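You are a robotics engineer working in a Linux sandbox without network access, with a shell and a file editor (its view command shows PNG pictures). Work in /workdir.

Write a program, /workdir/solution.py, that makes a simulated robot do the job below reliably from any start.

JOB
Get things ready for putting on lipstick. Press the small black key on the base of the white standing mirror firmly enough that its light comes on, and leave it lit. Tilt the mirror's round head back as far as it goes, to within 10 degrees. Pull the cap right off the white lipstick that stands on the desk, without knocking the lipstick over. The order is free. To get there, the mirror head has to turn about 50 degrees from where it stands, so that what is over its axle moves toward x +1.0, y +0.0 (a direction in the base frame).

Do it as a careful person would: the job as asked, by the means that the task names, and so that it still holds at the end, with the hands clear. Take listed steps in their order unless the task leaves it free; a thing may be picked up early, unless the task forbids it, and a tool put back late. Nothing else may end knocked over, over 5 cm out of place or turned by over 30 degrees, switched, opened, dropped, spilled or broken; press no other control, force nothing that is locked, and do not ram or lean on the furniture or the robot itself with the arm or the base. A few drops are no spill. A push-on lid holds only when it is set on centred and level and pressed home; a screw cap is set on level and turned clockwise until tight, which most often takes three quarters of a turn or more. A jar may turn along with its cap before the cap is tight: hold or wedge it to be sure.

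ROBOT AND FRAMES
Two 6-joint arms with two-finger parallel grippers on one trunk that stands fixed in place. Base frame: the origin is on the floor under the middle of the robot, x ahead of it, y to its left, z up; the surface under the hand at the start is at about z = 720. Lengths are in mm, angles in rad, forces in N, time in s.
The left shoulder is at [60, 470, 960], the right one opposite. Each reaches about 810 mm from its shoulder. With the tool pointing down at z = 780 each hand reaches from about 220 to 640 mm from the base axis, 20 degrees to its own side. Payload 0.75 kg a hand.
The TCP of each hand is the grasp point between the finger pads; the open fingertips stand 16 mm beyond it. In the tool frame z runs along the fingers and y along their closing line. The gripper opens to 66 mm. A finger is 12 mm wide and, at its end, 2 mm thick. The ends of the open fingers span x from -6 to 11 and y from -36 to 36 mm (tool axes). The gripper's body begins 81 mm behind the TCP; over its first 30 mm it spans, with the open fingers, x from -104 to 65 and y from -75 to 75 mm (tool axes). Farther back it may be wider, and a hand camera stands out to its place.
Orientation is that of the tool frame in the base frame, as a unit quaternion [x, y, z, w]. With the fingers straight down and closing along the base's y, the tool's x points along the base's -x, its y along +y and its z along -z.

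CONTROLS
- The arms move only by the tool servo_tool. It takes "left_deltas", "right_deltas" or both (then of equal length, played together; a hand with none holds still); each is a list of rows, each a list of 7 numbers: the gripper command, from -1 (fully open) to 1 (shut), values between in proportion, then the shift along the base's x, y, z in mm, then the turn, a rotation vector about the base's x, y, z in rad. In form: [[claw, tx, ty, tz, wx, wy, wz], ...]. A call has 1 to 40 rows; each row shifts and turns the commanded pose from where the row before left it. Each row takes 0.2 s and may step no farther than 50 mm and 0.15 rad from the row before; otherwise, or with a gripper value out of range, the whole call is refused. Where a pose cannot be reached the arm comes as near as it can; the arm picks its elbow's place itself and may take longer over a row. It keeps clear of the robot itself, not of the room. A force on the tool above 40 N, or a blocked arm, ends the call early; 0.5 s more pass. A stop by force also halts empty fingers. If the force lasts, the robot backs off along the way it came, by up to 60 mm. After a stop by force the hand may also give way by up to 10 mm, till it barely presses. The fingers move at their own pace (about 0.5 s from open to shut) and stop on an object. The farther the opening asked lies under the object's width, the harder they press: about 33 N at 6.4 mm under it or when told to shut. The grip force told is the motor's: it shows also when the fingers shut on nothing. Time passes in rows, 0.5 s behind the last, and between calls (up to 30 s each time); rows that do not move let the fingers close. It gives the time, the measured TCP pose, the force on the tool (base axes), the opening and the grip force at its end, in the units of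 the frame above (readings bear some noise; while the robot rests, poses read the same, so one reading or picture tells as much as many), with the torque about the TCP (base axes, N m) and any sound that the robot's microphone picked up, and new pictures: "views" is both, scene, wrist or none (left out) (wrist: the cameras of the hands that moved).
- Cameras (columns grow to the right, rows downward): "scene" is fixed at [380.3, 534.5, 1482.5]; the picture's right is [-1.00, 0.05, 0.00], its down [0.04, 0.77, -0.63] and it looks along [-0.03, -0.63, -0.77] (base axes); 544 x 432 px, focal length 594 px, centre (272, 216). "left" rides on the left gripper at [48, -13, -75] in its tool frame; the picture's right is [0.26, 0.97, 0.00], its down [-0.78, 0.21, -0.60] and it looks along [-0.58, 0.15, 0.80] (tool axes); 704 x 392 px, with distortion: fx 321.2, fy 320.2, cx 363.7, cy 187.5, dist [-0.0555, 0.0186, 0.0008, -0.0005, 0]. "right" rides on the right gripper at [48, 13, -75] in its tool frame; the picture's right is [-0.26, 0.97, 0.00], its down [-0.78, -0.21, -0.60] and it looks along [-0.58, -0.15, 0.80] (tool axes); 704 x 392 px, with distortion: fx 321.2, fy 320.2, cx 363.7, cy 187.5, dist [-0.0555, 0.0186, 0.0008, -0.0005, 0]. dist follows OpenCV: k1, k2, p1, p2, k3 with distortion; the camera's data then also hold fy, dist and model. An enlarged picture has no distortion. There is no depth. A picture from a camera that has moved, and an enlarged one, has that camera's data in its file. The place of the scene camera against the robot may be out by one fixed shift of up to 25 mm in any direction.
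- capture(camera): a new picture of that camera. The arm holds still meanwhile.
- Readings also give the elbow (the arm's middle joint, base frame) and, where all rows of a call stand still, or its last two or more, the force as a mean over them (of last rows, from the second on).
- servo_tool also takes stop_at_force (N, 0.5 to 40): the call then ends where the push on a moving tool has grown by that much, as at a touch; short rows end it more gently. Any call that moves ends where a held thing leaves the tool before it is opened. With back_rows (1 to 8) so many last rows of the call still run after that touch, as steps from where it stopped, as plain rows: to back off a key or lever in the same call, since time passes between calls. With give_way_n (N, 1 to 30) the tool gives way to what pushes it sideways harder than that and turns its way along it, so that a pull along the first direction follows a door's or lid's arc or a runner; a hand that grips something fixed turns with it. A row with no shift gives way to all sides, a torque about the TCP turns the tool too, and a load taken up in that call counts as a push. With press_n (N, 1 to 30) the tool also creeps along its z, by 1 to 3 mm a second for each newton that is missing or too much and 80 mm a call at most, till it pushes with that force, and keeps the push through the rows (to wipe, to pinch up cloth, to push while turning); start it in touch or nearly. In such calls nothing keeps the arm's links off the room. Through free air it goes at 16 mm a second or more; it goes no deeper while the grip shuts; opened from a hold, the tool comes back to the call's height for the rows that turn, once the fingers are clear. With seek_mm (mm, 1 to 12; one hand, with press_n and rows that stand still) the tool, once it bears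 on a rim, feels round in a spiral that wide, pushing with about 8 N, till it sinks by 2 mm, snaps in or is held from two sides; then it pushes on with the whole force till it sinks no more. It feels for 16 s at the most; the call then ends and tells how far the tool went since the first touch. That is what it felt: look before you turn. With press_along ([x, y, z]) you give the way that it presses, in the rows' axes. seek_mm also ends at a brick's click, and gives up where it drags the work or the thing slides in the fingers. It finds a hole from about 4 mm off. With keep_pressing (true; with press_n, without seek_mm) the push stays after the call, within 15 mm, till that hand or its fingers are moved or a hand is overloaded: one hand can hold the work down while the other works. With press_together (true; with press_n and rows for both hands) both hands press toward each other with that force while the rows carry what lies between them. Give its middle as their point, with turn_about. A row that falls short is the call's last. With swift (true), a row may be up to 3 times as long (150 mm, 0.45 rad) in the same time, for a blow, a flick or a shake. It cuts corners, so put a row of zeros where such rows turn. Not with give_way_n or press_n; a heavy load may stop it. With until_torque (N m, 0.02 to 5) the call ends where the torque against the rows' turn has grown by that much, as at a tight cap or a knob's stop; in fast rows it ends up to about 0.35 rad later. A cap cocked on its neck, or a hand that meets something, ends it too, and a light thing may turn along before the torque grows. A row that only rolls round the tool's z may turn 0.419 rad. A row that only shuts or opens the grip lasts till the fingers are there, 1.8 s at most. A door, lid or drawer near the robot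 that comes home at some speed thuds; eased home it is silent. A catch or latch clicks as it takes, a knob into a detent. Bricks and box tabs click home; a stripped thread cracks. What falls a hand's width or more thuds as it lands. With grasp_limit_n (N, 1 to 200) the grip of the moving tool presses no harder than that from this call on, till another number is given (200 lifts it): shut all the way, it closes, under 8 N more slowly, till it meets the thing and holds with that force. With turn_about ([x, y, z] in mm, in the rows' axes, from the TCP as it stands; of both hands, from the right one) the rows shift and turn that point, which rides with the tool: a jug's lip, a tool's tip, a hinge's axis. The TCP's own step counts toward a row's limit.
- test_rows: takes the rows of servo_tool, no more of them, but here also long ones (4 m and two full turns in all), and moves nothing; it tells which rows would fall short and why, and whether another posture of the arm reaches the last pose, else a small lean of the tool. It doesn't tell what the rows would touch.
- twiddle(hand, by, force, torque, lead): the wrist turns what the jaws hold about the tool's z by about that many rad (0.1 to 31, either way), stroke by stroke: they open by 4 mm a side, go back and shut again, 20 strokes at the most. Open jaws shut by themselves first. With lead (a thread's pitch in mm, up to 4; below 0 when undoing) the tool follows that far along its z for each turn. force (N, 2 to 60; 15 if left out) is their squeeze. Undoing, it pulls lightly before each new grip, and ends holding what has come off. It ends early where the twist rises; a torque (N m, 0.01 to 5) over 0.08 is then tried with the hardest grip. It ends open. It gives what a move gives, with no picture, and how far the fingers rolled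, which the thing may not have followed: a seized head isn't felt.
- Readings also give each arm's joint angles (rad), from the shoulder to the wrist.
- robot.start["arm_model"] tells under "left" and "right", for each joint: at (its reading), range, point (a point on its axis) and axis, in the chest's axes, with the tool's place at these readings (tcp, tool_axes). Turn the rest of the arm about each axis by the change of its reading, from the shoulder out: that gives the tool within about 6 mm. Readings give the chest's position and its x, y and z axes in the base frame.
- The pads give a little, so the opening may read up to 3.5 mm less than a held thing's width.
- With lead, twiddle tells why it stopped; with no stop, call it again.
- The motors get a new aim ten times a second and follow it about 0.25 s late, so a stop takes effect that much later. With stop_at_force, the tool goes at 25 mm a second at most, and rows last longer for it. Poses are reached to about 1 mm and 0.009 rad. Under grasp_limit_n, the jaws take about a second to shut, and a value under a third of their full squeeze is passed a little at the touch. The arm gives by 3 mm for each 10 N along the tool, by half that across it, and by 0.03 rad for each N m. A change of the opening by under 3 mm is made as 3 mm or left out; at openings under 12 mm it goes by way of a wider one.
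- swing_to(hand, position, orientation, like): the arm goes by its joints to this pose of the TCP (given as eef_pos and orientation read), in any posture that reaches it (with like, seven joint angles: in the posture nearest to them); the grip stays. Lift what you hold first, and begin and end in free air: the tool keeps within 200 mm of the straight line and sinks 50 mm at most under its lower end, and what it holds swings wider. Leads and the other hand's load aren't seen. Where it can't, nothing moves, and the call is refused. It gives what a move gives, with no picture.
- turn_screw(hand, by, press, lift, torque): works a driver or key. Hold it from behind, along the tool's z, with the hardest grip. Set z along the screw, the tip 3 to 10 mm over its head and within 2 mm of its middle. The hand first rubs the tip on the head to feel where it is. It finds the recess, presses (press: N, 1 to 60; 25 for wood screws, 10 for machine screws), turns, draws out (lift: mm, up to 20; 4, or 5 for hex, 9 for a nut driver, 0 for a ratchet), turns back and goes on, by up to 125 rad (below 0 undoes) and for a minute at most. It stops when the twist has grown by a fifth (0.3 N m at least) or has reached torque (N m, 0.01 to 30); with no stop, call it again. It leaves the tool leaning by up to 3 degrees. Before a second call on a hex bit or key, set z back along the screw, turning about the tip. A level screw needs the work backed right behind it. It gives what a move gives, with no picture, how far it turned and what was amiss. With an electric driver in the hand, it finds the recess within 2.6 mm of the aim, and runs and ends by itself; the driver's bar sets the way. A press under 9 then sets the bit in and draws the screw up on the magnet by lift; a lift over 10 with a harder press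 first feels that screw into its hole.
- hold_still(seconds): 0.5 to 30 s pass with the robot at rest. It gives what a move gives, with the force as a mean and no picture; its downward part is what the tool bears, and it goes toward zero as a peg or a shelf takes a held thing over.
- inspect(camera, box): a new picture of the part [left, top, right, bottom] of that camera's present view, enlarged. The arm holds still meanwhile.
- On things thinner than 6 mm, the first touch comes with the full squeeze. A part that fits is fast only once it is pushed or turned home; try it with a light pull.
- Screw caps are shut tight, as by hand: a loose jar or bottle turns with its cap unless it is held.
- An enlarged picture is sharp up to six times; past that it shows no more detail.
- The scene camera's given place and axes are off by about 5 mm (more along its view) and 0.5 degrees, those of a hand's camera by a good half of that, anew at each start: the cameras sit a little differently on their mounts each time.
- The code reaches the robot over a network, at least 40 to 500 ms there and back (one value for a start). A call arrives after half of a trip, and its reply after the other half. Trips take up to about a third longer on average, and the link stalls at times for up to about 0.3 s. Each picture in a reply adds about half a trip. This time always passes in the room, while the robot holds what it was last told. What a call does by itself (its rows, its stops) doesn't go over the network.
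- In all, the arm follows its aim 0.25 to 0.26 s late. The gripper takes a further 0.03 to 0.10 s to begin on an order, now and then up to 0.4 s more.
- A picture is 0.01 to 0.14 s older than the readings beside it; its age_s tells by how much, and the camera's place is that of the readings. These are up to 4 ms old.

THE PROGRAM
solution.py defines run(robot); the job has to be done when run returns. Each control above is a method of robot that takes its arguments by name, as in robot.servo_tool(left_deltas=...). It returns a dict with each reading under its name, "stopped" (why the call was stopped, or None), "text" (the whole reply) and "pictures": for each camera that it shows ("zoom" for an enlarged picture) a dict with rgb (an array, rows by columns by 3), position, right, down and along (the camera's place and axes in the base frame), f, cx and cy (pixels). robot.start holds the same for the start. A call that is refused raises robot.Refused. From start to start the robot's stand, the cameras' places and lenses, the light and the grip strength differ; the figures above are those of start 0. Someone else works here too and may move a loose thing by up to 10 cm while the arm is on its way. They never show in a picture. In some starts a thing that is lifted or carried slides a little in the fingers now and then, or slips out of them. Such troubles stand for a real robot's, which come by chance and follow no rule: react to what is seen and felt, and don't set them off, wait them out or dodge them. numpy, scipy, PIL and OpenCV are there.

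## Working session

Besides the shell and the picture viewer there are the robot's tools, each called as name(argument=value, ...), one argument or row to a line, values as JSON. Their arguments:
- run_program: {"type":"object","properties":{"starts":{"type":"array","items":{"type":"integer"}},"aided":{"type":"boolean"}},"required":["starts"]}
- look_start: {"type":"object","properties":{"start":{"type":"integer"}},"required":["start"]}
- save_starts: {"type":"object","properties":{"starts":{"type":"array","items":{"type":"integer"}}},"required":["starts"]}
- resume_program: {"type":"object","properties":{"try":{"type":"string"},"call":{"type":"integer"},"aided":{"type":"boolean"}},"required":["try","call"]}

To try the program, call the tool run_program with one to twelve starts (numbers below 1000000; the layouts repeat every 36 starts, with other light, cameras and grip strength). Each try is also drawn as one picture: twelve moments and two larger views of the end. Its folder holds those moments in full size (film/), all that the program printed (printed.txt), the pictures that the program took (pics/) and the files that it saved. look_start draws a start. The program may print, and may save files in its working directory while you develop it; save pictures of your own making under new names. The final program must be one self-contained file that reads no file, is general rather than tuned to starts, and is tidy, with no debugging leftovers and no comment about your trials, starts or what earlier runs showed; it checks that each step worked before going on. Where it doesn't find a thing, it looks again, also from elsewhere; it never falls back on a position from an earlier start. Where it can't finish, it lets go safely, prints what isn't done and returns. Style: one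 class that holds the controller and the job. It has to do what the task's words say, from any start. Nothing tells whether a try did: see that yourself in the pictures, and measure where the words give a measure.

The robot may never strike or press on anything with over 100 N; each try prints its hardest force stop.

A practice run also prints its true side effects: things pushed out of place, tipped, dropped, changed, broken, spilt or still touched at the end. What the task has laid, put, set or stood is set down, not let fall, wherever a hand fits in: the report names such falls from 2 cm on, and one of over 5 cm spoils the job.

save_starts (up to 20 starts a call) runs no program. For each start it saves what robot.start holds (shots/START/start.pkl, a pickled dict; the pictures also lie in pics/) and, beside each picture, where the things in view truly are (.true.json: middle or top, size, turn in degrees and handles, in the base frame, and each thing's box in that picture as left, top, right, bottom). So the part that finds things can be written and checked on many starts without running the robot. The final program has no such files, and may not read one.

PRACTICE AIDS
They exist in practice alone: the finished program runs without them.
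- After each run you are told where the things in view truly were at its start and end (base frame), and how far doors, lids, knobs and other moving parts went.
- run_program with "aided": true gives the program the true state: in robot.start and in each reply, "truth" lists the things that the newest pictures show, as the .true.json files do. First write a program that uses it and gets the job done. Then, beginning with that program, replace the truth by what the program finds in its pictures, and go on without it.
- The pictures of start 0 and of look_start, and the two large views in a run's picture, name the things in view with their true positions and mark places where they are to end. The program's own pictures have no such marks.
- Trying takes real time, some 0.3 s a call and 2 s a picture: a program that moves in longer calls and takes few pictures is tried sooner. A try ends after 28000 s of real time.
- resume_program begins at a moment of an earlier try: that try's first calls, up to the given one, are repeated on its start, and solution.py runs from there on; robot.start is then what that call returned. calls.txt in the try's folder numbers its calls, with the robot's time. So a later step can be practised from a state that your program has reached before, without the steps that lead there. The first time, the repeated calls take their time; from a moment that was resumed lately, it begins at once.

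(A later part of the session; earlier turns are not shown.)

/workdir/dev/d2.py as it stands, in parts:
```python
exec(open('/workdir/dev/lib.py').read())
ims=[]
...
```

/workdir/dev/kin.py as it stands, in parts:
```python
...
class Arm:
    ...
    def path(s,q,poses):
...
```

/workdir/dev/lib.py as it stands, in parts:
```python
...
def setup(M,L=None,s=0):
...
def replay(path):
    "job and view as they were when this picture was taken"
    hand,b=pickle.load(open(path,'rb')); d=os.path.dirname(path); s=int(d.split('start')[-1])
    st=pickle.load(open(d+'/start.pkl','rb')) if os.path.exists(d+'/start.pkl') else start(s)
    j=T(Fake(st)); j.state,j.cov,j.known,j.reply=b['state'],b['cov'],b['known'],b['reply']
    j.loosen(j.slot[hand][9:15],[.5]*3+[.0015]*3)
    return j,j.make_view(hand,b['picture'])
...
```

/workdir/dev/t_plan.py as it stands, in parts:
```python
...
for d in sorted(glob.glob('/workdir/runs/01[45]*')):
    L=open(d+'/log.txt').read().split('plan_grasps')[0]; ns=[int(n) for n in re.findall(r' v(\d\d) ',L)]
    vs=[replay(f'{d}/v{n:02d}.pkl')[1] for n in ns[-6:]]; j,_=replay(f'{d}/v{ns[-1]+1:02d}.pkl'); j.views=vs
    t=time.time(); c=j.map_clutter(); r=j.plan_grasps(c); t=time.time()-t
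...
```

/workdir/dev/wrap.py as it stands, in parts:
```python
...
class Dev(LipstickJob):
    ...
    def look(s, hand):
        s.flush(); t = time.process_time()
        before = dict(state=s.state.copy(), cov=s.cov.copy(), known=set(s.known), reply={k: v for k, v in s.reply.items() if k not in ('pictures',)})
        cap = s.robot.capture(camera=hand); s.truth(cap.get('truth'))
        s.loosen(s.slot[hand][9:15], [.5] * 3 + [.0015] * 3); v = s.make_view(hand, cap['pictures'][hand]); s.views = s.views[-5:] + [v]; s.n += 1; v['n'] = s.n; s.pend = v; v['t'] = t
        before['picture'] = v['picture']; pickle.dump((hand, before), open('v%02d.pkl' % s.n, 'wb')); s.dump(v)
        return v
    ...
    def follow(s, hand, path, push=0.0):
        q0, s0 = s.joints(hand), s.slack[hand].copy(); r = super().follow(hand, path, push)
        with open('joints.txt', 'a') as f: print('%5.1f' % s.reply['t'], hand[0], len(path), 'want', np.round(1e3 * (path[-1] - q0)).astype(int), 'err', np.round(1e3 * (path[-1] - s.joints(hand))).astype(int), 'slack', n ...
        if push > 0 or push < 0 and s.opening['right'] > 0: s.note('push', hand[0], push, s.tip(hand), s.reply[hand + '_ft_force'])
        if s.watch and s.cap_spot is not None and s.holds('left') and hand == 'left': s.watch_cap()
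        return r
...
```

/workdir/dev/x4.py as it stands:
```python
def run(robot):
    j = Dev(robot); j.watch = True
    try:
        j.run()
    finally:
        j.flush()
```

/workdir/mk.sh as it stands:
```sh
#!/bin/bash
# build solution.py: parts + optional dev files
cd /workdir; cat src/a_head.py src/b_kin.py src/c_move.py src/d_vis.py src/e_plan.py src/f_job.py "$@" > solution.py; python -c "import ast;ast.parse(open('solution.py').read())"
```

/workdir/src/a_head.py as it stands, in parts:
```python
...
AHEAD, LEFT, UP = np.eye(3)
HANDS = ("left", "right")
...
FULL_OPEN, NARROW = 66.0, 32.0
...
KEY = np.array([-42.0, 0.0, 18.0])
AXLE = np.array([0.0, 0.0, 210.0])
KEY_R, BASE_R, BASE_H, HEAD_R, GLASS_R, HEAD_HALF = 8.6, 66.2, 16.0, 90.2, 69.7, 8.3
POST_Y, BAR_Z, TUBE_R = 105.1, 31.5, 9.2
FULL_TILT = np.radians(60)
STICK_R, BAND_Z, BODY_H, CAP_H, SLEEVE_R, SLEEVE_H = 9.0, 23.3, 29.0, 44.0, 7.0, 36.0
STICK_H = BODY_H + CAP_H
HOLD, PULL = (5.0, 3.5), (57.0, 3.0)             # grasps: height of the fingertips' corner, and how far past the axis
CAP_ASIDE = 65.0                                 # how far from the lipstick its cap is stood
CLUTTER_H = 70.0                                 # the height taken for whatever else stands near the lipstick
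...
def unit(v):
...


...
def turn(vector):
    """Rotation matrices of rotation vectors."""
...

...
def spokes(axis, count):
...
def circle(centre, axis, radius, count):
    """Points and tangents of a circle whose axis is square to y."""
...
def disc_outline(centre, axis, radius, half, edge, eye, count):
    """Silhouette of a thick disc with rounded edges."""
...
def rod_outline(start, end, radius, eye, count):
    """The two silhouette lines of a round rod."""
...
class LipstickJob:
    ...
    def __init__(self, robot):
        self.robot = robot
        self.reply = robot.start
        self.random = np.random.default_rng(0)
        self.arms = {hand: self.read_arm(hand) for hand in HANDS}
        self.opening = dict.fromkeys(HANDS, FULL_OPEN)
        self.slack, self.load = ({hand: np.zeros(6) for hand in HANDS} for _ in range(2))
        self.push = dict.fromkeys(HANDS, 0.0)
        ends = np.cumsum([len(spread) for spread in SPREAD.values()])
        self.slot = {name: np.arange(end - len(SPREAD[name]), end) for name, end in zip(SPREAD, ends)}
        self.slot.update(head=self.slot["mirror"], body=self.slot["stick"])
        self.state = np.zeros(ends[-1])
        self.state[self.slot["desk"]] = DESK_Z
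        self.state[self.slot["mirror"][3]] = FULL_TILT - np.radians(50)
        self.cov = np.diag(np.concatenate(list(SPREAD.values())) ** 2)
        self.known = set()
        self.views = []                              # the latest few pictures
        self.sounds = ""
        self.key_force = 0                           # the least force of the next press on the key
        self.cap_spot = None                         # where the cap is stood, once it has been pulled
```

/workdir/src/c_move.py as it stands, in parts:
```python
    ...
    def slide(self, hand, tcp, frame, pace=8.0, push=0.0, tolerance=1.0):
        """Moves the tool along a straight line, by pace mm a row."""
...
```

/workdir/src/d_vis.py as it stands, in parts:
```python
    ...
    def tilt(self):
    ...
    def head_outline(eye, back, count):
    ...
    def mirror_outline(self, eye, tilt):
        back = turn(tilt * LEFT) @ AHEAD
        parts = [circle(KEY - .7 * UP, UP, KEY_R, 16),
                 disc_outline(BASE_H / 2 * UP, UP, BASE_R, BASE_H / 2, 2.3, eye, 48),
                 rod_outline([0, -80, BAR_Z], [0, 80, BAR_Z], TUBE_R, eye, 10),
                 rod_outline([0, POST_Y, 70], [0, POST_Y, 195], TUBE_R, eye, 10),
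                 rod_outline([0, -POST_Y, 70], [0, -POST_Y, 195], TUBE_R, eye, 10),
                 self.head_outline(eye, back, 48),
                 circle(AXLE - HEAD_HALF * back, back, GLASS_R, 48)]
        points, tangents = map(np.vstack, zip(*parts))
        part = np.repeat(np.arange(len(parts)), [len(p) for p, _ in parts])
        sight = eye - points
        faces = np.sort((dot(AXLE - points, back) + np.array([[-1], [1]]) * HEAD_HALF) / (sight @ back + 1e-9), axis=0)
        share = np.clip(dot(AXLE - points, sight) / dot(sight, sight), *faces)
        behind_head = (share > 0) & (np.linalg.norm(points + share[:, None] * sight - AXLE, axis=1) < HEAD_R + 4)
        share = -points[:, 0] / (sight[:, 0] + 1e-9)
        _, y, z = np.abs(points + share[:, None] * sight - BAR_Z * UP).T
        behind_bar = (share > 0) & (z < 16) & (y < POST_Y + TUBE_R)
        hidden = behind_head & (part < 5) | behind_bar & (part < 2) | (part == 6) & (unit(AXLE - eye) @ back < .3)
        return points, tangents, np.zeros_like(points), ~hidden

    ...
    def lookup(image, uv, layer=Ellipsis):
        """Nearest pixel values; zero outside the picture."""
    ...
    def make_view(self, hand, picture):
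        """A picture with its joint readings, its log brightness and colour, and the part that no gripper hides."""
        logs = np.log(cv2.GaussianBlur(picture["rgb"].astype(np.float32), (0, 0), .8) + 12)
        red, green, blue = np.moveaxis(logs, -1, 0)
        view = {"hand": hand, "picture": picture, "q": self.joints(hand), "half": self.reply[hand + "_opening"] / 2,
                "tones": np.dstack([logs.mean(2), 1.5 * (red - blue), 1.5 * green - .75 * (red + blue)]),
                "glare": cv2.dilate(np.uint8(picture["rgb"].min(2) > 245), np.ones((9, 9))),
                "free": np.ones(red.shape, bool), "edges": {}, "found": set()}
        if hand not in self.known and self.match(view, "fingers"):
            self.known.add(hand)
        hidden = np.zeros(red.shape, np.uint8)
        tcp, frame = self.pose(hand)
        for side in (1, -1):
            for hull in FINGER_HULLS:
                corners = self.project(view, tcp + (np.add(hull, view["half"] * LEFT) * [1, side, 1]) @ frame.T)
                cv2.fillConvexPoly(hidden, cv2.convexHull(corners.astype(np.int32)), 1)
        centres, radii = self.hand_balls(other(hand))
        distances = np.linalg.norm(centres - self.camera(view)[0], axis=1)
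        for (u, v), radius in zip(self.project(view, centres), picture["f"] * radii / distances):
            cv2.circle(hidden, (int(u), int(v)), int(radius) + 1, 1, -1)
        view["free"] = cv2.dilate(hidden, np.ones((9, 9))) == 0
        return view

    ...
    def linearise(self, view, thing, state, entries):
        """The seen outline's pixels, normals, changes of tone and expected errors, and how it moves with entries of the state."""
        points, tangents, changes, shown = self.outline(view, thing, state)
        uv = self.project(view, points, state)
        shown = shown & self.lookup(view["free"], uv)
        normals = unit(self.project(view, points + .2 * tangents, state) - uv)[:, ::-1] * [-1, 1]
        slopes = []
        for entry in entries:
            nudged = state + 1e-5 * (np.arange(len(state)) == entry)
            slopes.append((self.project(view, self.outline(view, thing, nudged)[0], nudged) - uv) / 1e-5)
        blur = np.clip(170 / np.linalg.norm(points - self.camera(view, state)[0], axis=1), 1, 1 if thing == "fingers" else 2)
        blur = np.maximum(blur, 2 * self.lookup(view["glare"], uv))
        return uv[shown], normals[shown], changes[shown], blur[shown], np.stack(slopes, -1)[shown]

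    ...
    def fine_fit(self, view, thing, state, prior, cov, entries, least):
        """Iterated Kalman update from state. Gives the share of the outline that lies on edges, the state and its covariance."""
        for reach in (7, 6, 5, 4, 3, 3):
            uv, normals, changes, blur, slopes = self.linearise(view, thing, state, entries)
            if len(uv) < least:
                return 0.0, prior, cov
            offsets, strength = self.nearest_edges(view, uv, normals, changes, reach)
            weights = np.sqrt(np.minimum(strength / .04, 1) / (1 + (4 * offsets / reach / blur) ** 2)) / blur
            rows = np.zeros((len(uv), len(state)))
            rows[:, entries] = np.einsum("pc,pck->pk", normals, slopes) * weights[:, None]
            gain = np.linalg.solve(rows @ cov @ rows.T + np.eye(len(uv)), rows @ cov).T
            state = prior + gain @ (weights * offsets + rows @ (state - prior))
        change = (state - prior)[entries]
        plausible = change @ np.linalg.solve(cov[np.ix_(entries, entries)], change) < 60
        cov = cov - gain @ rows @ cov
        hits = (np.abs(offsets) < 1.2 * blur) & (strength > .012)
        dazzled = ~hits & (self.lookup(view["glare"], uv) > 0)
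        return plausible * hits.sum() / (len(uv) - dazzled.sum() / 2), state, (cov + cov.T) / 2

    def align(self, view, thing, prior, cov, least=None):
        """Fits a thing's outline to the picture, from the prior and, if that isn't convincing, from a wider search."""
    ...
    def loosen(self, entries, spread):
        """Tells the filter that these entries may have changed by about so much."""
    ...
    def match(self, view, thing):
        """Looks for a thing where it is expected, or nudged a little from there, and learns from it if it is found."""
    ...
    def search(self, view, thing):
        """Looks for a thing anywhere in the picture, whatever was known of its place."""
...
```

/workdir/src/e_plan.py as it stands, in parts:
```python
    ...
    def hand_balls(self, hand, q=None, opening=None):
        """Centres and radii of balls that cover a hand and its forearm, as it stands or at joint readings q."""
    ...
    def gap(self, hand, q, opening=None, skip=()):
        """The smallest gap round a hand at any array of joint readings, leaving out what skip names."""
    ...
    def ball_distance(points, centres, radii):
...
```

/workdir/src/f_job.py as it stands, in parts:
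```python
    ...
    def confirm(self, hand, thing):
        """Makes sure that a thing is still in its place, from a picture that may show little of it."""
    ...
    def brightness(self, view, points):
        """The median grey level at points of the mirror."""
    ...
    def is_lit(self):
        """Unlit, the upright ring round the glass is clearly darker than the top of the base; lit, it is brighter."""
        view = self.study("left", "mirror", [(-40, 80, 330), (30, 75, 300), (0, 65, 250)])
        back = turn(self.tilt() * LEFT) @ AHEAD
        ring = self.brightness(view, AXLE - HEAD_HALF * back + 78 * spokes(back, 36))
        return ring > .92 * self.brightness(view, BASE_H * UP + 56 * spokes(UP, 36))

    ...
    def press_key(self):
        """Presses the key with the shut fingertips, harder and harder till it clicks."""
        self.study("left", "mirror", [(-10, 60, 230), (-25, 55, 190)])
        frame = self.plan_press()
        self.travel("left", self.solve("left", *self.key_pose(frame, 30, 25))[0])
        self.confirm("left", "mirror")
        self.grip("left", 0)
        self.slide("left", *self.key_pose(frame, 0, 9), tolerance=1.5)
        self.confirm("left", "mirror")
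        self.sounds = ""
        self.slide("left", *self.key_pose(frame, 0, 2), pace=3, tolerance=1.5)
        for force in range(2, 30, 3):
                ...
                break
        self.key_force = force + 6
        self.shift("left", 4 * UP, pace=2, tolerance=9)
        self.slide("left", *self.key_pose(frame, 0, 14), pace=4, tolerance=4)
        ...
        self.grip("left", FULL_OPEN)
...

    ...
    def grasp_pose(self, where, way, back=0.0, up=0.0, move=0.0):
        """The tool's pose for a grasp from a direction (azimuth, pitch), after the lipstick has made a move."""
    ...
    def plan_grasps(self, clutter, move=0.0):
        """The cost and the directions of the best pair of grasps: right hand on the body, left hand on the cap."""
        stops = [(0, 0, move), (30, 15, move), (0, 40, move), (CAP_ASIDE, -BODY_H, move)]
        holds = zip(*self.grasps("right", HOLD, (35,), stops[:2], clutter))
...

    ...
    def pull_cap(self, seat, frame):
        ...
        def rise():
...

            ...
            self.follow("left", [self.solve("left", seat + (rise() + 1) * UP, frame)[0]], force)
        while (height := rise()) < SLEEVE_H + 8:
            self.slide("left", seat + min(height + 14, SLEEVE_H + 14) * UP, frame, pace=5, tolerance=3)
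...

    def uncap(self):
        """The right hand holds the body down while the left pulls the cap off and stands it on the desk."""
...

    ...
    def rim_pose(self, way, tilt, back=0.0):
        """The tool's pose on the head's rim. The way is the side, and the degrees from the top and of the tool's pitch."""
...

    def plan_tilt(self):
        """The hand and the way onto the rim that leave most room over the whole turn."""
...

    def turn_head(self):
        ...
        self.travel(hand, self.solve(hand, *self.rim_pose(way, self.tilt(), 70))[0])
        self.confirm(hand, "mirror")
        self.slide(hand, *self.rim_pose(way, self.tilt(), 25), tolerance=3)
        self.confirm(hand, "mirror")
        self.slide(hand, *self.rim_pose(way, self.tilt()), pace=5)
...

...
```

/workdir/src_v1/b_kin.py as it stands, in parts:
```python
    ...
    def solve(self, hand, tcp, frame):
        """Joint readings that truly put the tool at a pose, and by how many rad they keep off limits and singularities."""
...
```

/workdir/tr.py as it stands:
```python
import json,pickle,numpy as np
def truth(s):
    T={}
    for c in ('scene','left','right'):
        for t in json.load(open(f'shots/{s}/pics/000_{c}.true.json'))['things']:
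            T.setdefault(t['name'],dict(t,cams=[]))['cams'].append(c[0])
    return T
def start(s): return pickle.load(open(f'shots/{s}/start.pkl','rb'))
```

View /workdir/v/a.png

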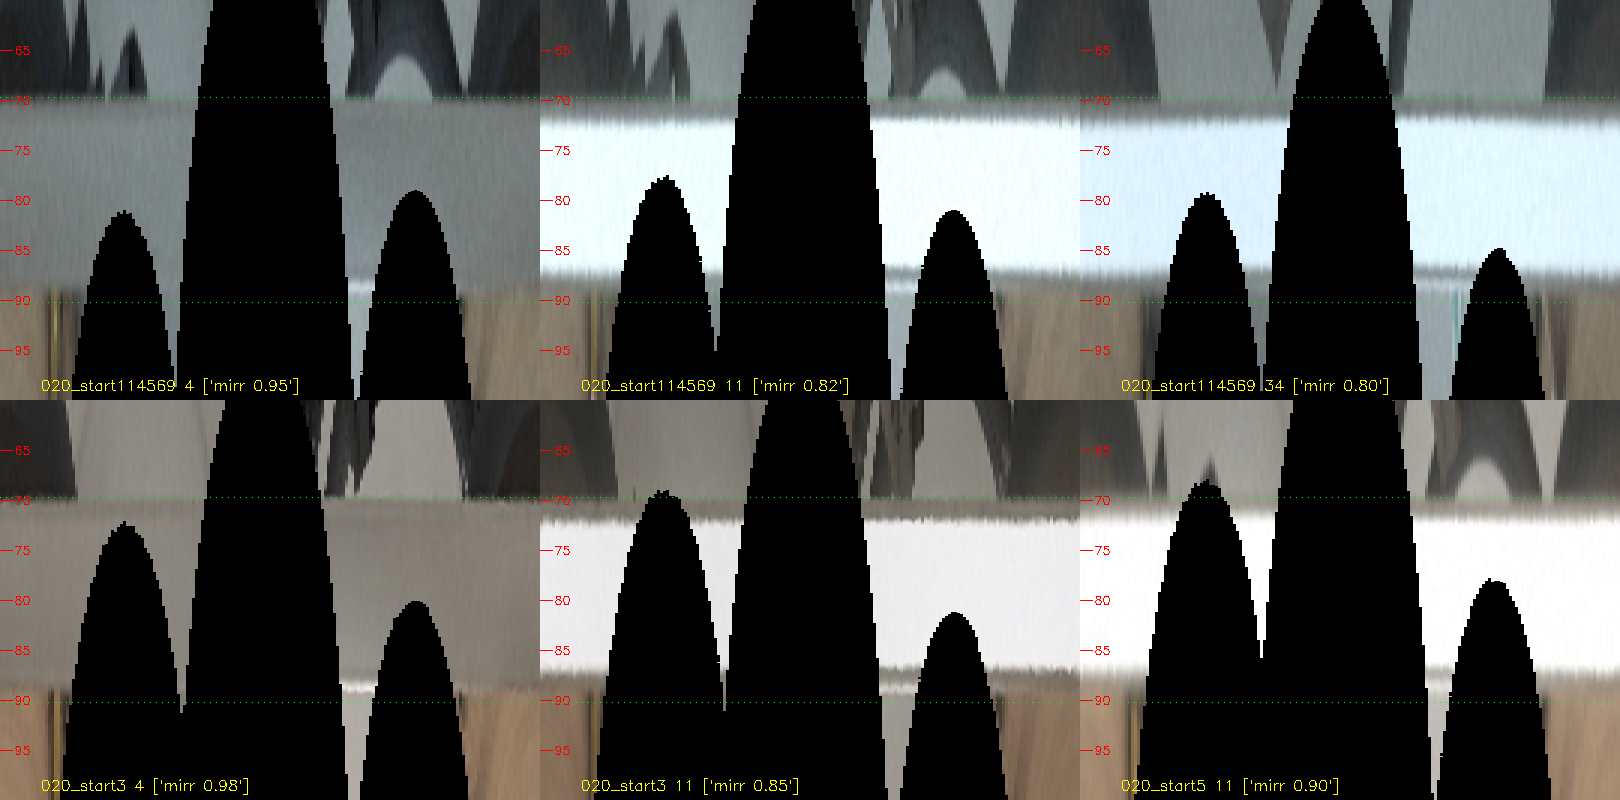

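```bash
cd /workdir && python - <<'EOF'
p='/workdir/src/a_head.py'; s=open(p).read()
s=s.replace("POST_Y, BAR_Z, TUBE_R = 105.1, 31.5, 9.2\n","POST_Y, BAR_Z, TUBE_R = 105.1, 31.5, 9.2\nRING_RADII = 87.2, 71.8                          # the edges of the light round the glass\n")
s=s.replace("        self.key_force = 0 ","        self.lit = False\n        self.key_force = 0 ")
open(p,'w').write(s)
p='/workdir/src/d_vis.py'; s=open(p).read()
old=s[s.index("        back = turn(tilt * LEFT) @ AHEAD\n        parts = [circle(KEY"):s.index("        points, tangents = map(np.vstack, zip(*parts))\n        part = ")]
new='''        back = turn(tilt * LEFT) @ AHEAD
        face, facing = AXLE - HEAD_HALF * back, unit(AXLE - eye) @ back > .3
        parts = [circle(KEY - .7 * UP, UP, KEY_R, 16),
                 disc_outline(BASE_H / 2 * UP, UP, BASE_R, BASE_H / 2, 2.3, eye, 48),
                 rod_outline([0, -80, BAR_Z], [0, 80, BAR_Z], TUBE_R, eye, 10),
                 rod_outline([0, POST_Y, 70], [0, POST_Y, 195], TUBE_R, eye, 10),
                 rod_outline([0, -POST_Y, 70], [0, -POST_Y, 195], TUBE_R, eye, 10)]
        if self.lit and facing and tilt < FULL_TILT / 2:   # the light outshines a face that stands in shade
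            parts += [circle(face, back, radius, 48) for radius in RING_RADII]
        else:
            parts += [self.head_outline(eye, back, 48), circle(face, back, GLASS_R, 48)]
'''
s=s.replace(old,new)
s=s.replace("(part == 6) & (unit(AXLE - eye) @ back < .3)","(part == 6) & ~facing")
open(p,'w').write(s)
p='/workdir/src/f_job.py'; s=open(p).read()
s=s.replace('''        ring = self.brightness(view, AXLE - HEAD_HALF * back + 78 * spokes(back, 36))
        return ring > .92 * self.brightness(view, BASE_H * UP + 56 * spokes(UP, 36))''','''        ring = self.brightness(view, AXLE - HEAD_HALF * back + np.mean(RING_RADII) * spokes(back, 36))
        self.lit = ring > .92 * self.brightness(view, BASE_H * UP + 56 * spokes(UP, 36))
        return self.lit''')
s=s.replace("        self.key_force = force + 6\n","        self.lit, self.key_force = \"click\" in self.sounds, force + 6\n")
open(p,'w').write(s)
EOF
cat > dev/d3.py <<'EOF'
exec(open('/workdir/dev/lib.py').read())
import re
from multiprocessing import Pool
def work(d):
    L=open(d+'/log.txt').read().split('\n'); out=[]
    rim=[]; lit=[]; stage=0
    for i,l in enumerate(L):
        m=re.search(r' v(\d\d) l mirr',l)
        if 'click' in l: stage=1
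        if 'plan_tilt' in l: stage=2
        if 'CLEAR' in l and stage==2: stage=1
        if 'grip l' in l and stage==2: stage=3
        if m and stage==1: lit.append(int(m[1]))
        if m and stage==2: rim.append(int(m[1]))
    a=[];b=[];c=[];nul=[]
    for n in lit:
        for flag,lst in ((False,a),(True,b)):
            j,v=replay(f'{d}/v{n:02d}.pkl'); j.lit=flag; j.match(v,'mirror'); lst.append(float(v['log'][-1][5:]))
    rng=np.random.default_rng(1)
    for n in rim:
        j,v=replay(f'{d}/v{n:02d}.pkl'); j.lit=True
        c.append([round(float(j.align(v,t,j.state,j.cov,14)[0]),2) for t in('mirror','head')])
        for k in range(10):
            st=j.state.copy(); ang=rng.uniform(0,6.3); st[j.slot['mirror'][:2]]+=rng.uniform(20,80)*np.array([np.cos(ang),np.sin(ang)])
            nul.append([j.align(v,t,st,j.cov,14)[0] for t in('mirror','head')])
    return d[-12:],a,b,c,np.array(nul)
with Pool(4) as p: R=p.map(work,sorted(glob.glob('/workdir/runs/016*')+glob.glob('/workdir/runs/020*')+glob.glob('/workdir/runs/015*')))
for r in R: print(r[0],'min %.2f->%.2f mean %.2f->%.2f'%(min(r[1]),min(r[2]),np.mean(r[1]),np.mean(r[2])),r[3])
N=np.vstack([r[4] for r in R]); print(len(N),[np.round(np.percentile(N[:,k],[50,90,95,99,100])*100) for k in (0,1)])
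EOF
OMP_NUM_THREADS=1 python dev/d3.py
```

```text
15_start1001 min 0.71->0.88 mean 0.85->0.93 [[0.74, 0.91], [0.67, 0.76]]
15_start2002 min 0.74->0.88 mean 0.78->0.94 [[0.89, 0.94], [0.87, 0.9]]
s/015_start3 min 0.79->0.94 mean 0.88->0.96 [[0.98, 0.99], [0.78, 0.9]]
15_start3003 min 0.89->0.91 mean 0.91->0.94 [[0.17, 0.63], [0.35, 0.35]]
15_start4004 min 0.79->0.88 mean 0.86->0.95 [[0.94, 0.95], [0.81, 0.84]]
s/015_start5 min 0.84->0.89 mean 0.88->0.93 [[0.8, 0.88], [0.78, 0.83]]
5_start50005 min 0.90->0.89 mean 0.93->0.93 [[0.88, 0.86], [0.68, 0.64], [0.88, 0.88], [0.85, 0.84]]
_start600006 min 0.86->0.88 mean 0.87->0.93 [[0.74, 0.75], [0.8, 0.85]]
_start103456 min 0.72->0.88 mean 0.83->0.93 [[0.98, 0.98], [0.48, 0.95]]
_start114569 min 0.65->0.87 mean 0.78->0.92 [[0.43, 0.57], [0.41, 0.35]]
_start125678 min 0.85->0.93 mean 0.91->0.95 [[0.87, 0.91], [0.38, 0.7]]
_start136789 min 0.80->0.91 mean 0.91->0.95 [[0.93, 0.91], [0.87, 0.9]]
_start147890 min 0.86->0.91 mean 0.90->0.95 [[0.96, 0.96], [0.95, 0.94]]
6_start70007 min 0.88->0.84 mean 0.91->0.93 [[0.98, 1.0], [0.71, 0.76]]
6_start81234 min 0.77->0.87 mean 0.83->0.94 [[0.7, 0.7], [0.8, 0.86]]
6_start92345 min 0.76->0.90 mean 0.87->0.94 [[0.81, 0.88], [0.88, 0.89]]
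_start114569 min 0.71->0.80 mean 0.81->0.92 [[0.54, 0.62], [0.68, 0.96], [0.71, 0.87], [0.93, 0.94]]
s/020_start3 min 0.85->0.92 mean 0.91->0.96 [[1.0, 1.0], [1.0, 1.0]]
s/020_start5 min 0.87->0.90 mean 0.90->0.93 [[1.0, 1.0], [0.87, 0.88]]
0_start81234 min 0.73->0.92 mean 0.84->0.94 [[0.75, 0.82], [1.0, 0.97]]
440 [array([32., 63., 69., 82., 84.]), array([32., 66., 72., 82., 86.])]
```

```bash
cd /workdir && python - <<'EOF'
p='/workdir/dev/lib.py'; s=open(p).read()
s=s.replace("    j.loosen(j.slot[hand][9:15]","""    if int(os.path.basename(d)[:3])<20:
        A=np.eye(len(j.state))
        for h in HANDS: A[np.ix_(j.slot[h][15:],j.slot[h][15:])]=j.arms[h]['lens'].T
        j.state,j.cov=A@j.state,A@j.cov@A.T
    j.lit=b.get('lit',False)
    j.loosen(j.slot[hand][9:15]""")
open(p,'w').write(s)
p='/workdir/dev/wrap.py'; s=open(p).read()
s=s.replace("known=set(s.known),","known=set(s.known), lit=s.lit,")
open(p,'w').write(s)
p='/workdir/src/d_vis.py'; s=open(p).read()
s=s.replace('''cv2.dilate(np.uint8(picture["rgb"].min(2) > 245), np.ones((9, 9)))''','''cv2.dilate(picture["rgb"].min(2), np.ones((9, 9)))''')
s=s.replace('''blur = np.maximum(blur, 2 * self.lookup(view["glare"], uv))''','''blur[self.lookup(view["glare"], uv) > 245] = 2''')
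s=s.replace('''dazzled = ~hits & (self.lookup(view["glare"], uv) > 0)''','''dazzled = ~hits & (self.lookup(view["glare"], uv) > 225)''')
open(p,'w').write(s)
EOF
sed -i 's/^for r in R: print.*/print([min(r[2]) for r in R]); print([c for r in R for c in r[3]])/' dev/d3.py; OMP_NUM_THREADS=1 python dev/d3.py
```

```text
[0.92, 0.89, 0.94, 0.92, 0.9, 0.9, 0.89, 0.92, 0.89, 0.9, 0.94, 0.93, 0.92, 0.92, 0.9, 0.92, 0.84, 0.92, 0.9, 0.92]
[[0.96, 0.98], [0.89, 0.9], [0.86, 0.88], [0.87, 0.84], [1.0, 0.99], [0.96, 0.97], [0.91, 0.89], [0.91, 0.91], [0.85, 1.0], [1.0, 0.93], [0.86, 0.86], [0.85, 0.87], [0.88, 0.88], [0.72, 0.69], [0.88, 0.87], [0.91, 0.88], [0.89, 0.9], [0.95, 0.94], [1.0, 0.99], [0.97, 0.95], [0.91, 0.95], [0.93, 0.93], [0.91, 0.91], [0.91, 0.91], [0.98, 0.97], [1.0, 0.99], [0.96, 0.96], [0.95, 0.94], [1.0, 1.0], [1.0, 1.0], [0.94, 0.98], [0.86, 0.95], [0.91, 0.95], [0.93, 0.96], [0.56, 0.62], [0.81, 0.98], [0.71, 0.87], [0.93, 0.94], [1.0, 1.0], [1.0, 1.0], [1.0, 1.0], [0.87, 0.88], [0.77, 0.84], [1.0, 0.97]]
440 [array([33., 64., 68., 77., 90.]), array([35., 69., 73., 83., 93.])]
```

```bash
cd /workdir && python - <<'EOF'
p='/workdir/src/a_head.py'; s=open(p).read()
s=s.replace("CAP_ASIDE = 65.0                                 # how far from the lipstick its cap is stood","CAP_LIFT, CAP_ASIDE = 60.0, 65.0                 # how high the cap is lifted, and how far from the lipstick it is stood")
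open(p,'w').write(s)
p='/workdir/src/f_job.py'; s=open(p).read()
old=s[s.index("        while (height := rise()) < SLEEVE_H + 8:"):s.index("    def uncap(self):")]
new='''        while (height := rise()) < SLEEVE_H:
            self.slide("left", seat + (height + 14) * UP, frame, pace=5, tolerance=3 if height + 14 < SLEEVE_H else 5)
            if rise() < height + 1:
                raise RuntimeError("the cap stuck on its sleeve")
        self.slide("left", seat + CAP_LIFT * UP, frame, pace=5, tolerance=5)

'''
s=s.replace(old,new)
s=s.replace("(0, 40, move), (CAP_ASIDE","(0, CAP_LIFT, move), (CAP_ASIDE")
s=s.replace('''        self.confirm(hand, "mirror")
        self.slide(hand, *self.rim_pose(way, self.tilt(), 25), tolerance=3)
        self.confirm(hand, "mirror")''','''        self.confirm(hand, "head")
        self.slide(hand, *self.rim_pose(way, self.tilt(), 25), tolerance=3)
        self.confirm(hand, "head")''')
open(p,'w').write(s)
EOF
sed -i "s/if s.watch and s.cap_spot is not None and s.holds('left') and hand == 'left'/if s.watch and s.holds('right') and s.holds('left') and hand == 'left'/" dev/wrap.py
./mk.sh dev/wrap.py dev/x3.py; cat dev/t_plan.py | head -30; OMP_NUM_THREADS=1 timeout 500 python dev/t_plan.py | tail -20
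```

```text
exec(open('/workdir/dev/carve.py').read().split("if __name__")[0])
import re
for d in sorted(glob.glob('/workdir/runs/01[45]*')):
    L=open(d+'/log.txt').read().split('plan_grasps')[0]; ns=[int(n) for n in re.findall(r' v(\d\d) ',L)]
    vs=[replay(f'{d}/v{n:02d}.pkl')[1] for n in ns[-6:]]; j,_=replay(f'{d}/v{ns[-1]+1:02d}.pkl'); j.views=vs
    t=time.time(); c=j.map_clutter(); r=j.plan_grasps(c); t=time.time()-t
    q=j.solve('right',*j.grasp_pose(HOLD,r[1]))[0]
    print(d[-10:],len(c.data),'%.1f'%r[0],r[1],r[2],'cl %.0f'%j.clutter_gap('right',q,c),'%.1fs'%t,j.place('stick')[0][:2]-j.place('mirror')[0][:2])
14_start10 7455 40.5 [70 35] [-45  36] cl 20 0.1s [ -14.8 -238.6]
14_start11 6365 35.8 [70 35] [-45  30] cl 22 0.1s [ -11.1 -238.3]
14_start12 4635 28.4 [75 35] [-35  30] cl 13 0.1s [ -11.1 -238.2]
14_start13 5947 33.9 [75 35] [-40  36] cl 16 0.1s [ -12.4 -237.8]
14_start15 6548 36.5 [75 35] [-40  36] cl 15 0.1s [  -7.3 -239.6]
14_start16 4187 25.7 [75 35] [-35  30] cl 16 0.1s [  -9.6 -239.2]
14_start17 5317 39.7 [70 35] [-45  30] cl 23 0.1s [  -5.2 -239.2]
14_start18 6937 37.9 [75 35] [-40  36] cl 16 0.1s [  -7.1 -239.7]
14_start19 6288 35.4 [75 35] [-40  36] cl 14 0.1s [ -10.4 -238.9]
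014_start9 7457 41.0 [75 35] [-40  42] cl 13 0.1s [ -12.  -239.5]
_start1001 6214 35.5 [75 35] [-40  36] cl 17 0.1s [  -9.2 -239. ]
_start2002 7261 38.8 [70 35] [-45  30] cl 23 0.1s [ -10.6 -239.4]
015_start3 5882 33.6 [75 35] [-40  36] cl 14 0.1s [  -7.3 -238.8]
_start3003 6396 34.6 [75 35] [-40  36] cl 15 0.1s [  -6.8 -240. ]
_start4004 4259 26.6 [75 35] [-35  30] cl 15 0.1s [ -11.7 -240.2]
015_start5 5003 30.9 [70 35] [-40  30] cl 24 0.1s [  -3.9 -239.3]
start50005 5411 37.4 [75 35] [-40  36] cl 16 0.1s [  -5.5 -238.4]
tart600006 6696 35.0 [75 35] [-45  42] cl 13 0.1s [ -16.6 -240.6]
```

```bash
cd /workdir && cat > dev/d4.py <<'EOF'
exec(open('/workdir/dev/lib.py').read())
for M in ((480,180),(430,180),(430,130),(430,80)):
    j=setup(M)
    print(M)
    for way in ((-35,42),(-40,42),(-40,36),(-35,30),(-45,30),(-25,42),(-15,42),(-25,36)):
        stops=[(0,0),(30,15),(0,40),(0,50),(0,60),(40,60),(65,-29)]
        qs=[j.solve('left',*j.grasp_pose(PULL,way,*s)) for s in stops]
        q=np.array([a for a,_ in qs]); hold=j.solve('right',*j.grasp_pose(HOLD,(72,35)))[0]
        c,r=j.hand_balls('left',q,NARROW)
        g2=(j.ball_distance(c,*j.hand_balls('right',hold,18))-r).min(-1)
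        print('  ',way,'gap',j.gap('left',q,NARROW,skip=('stick','cap','desk','right')).round().astype(int),'room',np.round([100*b for _,b in qs]).astype(int),'flex',np.round(q[[0,4,6],4],1),'hands',g2.min().round())
EOF
python dev/d4.py
```

```text
(480, 180)
   (-35, 42) gap [28 34 23 20 19 34 43] room [19 18 23 25 26 21 18] flex [0.3 0.4 0.3] hands 2.0
   (-40, 42) gap [22 24 19 16 14 24 43] room [11  9 15 17 19 12 10] flex [0.3 0.3 0.2] hands 4.0
   (-40, 36) gap [22 28 21 16 13 31 43] room [ 8 11  8  9  9 10 22] flex [0.2 0.2 0.4] hands 6.0
   (-35, 30) gap [30 43 30 29 24 50 32] room [24 28 22 21 21 26 35] flex [0.4 0.4 0.5] hands 6.0
   (-45, 30) gap [15 21 15 15 10 26 40] room [12 18  7  5  4 13 14] flex [0.3 0.2 0.5] hands 7.0
   (-25, 42) gap [40 53 35 32 31 54 36] room [25 36 33 35 37 41 34] flex [0.5 0.6 0.5] hands -1.0
   (-15, 42) gap [55 71 49 47 46 74 27] room [19 29 26 28 30 40 27] flex [0.7 0.8 0.7] hands -5.0
   (-25, 36) gap [43 54 41 37 35 62 22] room [26 36 34 36 38 39 33] flex [0.5 0.5 0.6] hands 1.0
(430, 180)
   (-35, 42) gap [28 34 23 20 19 34 26] room [22 22 25 26 27 25 25] flex [0.4 0.4 0.4] hands 2.0
   (-40, 42) gap [22 24 19 16 14 24 27] room [13 13 16 17 18 16 18] flex [0.3 0.3 0.3] hands 4.0
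   (-40, 36) gap [22 28 21 16 13 31 10] room [16 20 15 15 15 18 30] flex [0.3 0.3 0.5] hands 6.0
   (-35, 30) gap [30 36 30 29 24 50 -8] room [33 37 30 30 29 35 39] flex [0.5 0.4 0.6] hands 6.0
   (-45, 30) gap [15 21 15 15 10 26 10] room [22 27 17 16 14 22 18] flex [0.4 0.3 0.6] hands 7.0
   (-25, 42) gap [40 48 35 32 31 54 10] room [33 41 41 43 45 45 39] flex [0.5 0.6 0.6] hands -1.0
   (-15, 42) gap [55 48 49 47 46 66  4] room [27 36 35 36 38 46 32] flex [0.7 0.8 0.7] hands -5.0
   (-25, 36) gap [39 34 41 37 35 58 -2] room [32 42 41 43 43 46 37] flex [0.6 0.6 0.6] hands 1.0
(430, 130)
   (-35, 42) gap [28 34 23 20 19 34 26] room [23 30 31 32 34 34 28] flex [0.5 0.5 0.4] hands 2.0
   (-40, 42) gap [22 24 19 16 14 24 27] room [23 21 28 29 31 25 19] flex [0.4 0.5 0.3] hands 4.0
   (-40, 36) gap [22 28 21 16 13 31 10] room [19 20 21 21 22 22 26] flex [0.3 0.4 0.4] hands 6.0
   (-35, 30) gap [30 36 30 29 24 50 -8] room [23 34 31 31 31 35 30] flex [0.5 0.5 0.6] hands 6.0
   (-45, 30) gap [15 21 15 15 10 26 10] room [16 21 13 13 12 18 34] flex [0.3 0.3 0.5] hands 7.0
   (-25, 42) gap [40 48 35 32 31 54 10] room [17 28 24 26 28 39 27] flex [0.7 0.7 0.6] hands -1.0
   (-15, 42) gap [55 48 49 47 46 66  4] room [ 7 19 15 16 18 29 17] flex [0.9 0.9 0.8] hands -5.0
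   (-25, 36) gap [39 34 41 37 35 58 -2] room [18 28 26 28 29 40 26] flex [0.6 0.7 0.6] hands 1.0
(430, 80)
   (-35, 42) gap [28 34 23 20 19 34 26] room [ 1 18  8 10 11 29 20] flex [0.7 0.7 0.5] hands 2.0
   (-40, 42) gap [22 24 19 16 14 24 27] room [ 5 21 12 14 15 33 23] flex [0.6 0.6 0.4] hands 4.0
   (-40, 36) gap [22 28 21 16 13 31 10] room [ 9 23 17 18 20 29 23] flex [0.4 0.5 0.4] hands 6.0
   (-35, 30) gap [30 36 30 29 24 50 -8] room [ 6 20 15 17 19 32 18] flex [0.5 0.5 0.6] hands 6.0
   (-45, 30) gap [15 21 15 15 10 26 10] room [12 18 16 17 17 18 24] flex [0.3 0.3 0.4] hands 7.0
   (-25, 42) gap [39 48 34 32 30 54 10] room [-21   7 -14 -12 -11  19  10] flex [1.  1.  0.7] hands 1.0
   (-15, 42) gap [48 48 45 42 41 66  4] room [-21 -18 -14 -13 -11 -11  -8] flex [1.1 1.2 1. ] hands 17.0
   (-25, 36) gap [39 34 41 37 35 58 -2] room [-8 10  1  2  4 21 10] flex [0.8 0.8 0.7] hands 1.0
```

```bash
cd /workdir && sed -i 's/CAP_LIFT, CAP_ASIDE = 60.0, 65.0/CAP_LIFT, CAP_ASIDE = 56.0, 65.0/' src/a_head.py && ./mk.sh dev/wrap.py dev/x4.py && cat > dev/sum.sh <<'EOF'
#!/bin/bash
# short summary of runs with prefix $1
for d in /workdir/runs/$1*; do echo "== ${d##*/}: glow$(grep glow $d/log.txt | sed 's/.*glow//' | tr -d '\n') min $(grep -oE '(stic|mirr|body|head) 0\.[1-9][0-9]' $d/log.txt | sort -k2 | head -3 | tr '\n' ' ') plan $(grep plan_grasps $d/log.txt | sed 's/.*plan_grasps//' | tr -d '\n') slid $(grep -oE 'slid [-0-9.]+' $d/log.txt | cut -c6- | sort -n | sed -n '1p;$p' | tr '\n' ' ') tilt $(grep CAP $d/log.txt | grep -oE 'tilt [0-9]+' | cut -c6- | sort -n | tail -1) views $(ls $d/v*.pkl | wc -l)"; grep -E 'MOVED|REPLY stop|thud' $d/log.txt | grep -vE 'lipstick cap.*742|key|head' | cut -c1-150; cut -c1-200 $d/printed.txt; done
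EOF
```

```text
(no output)
```

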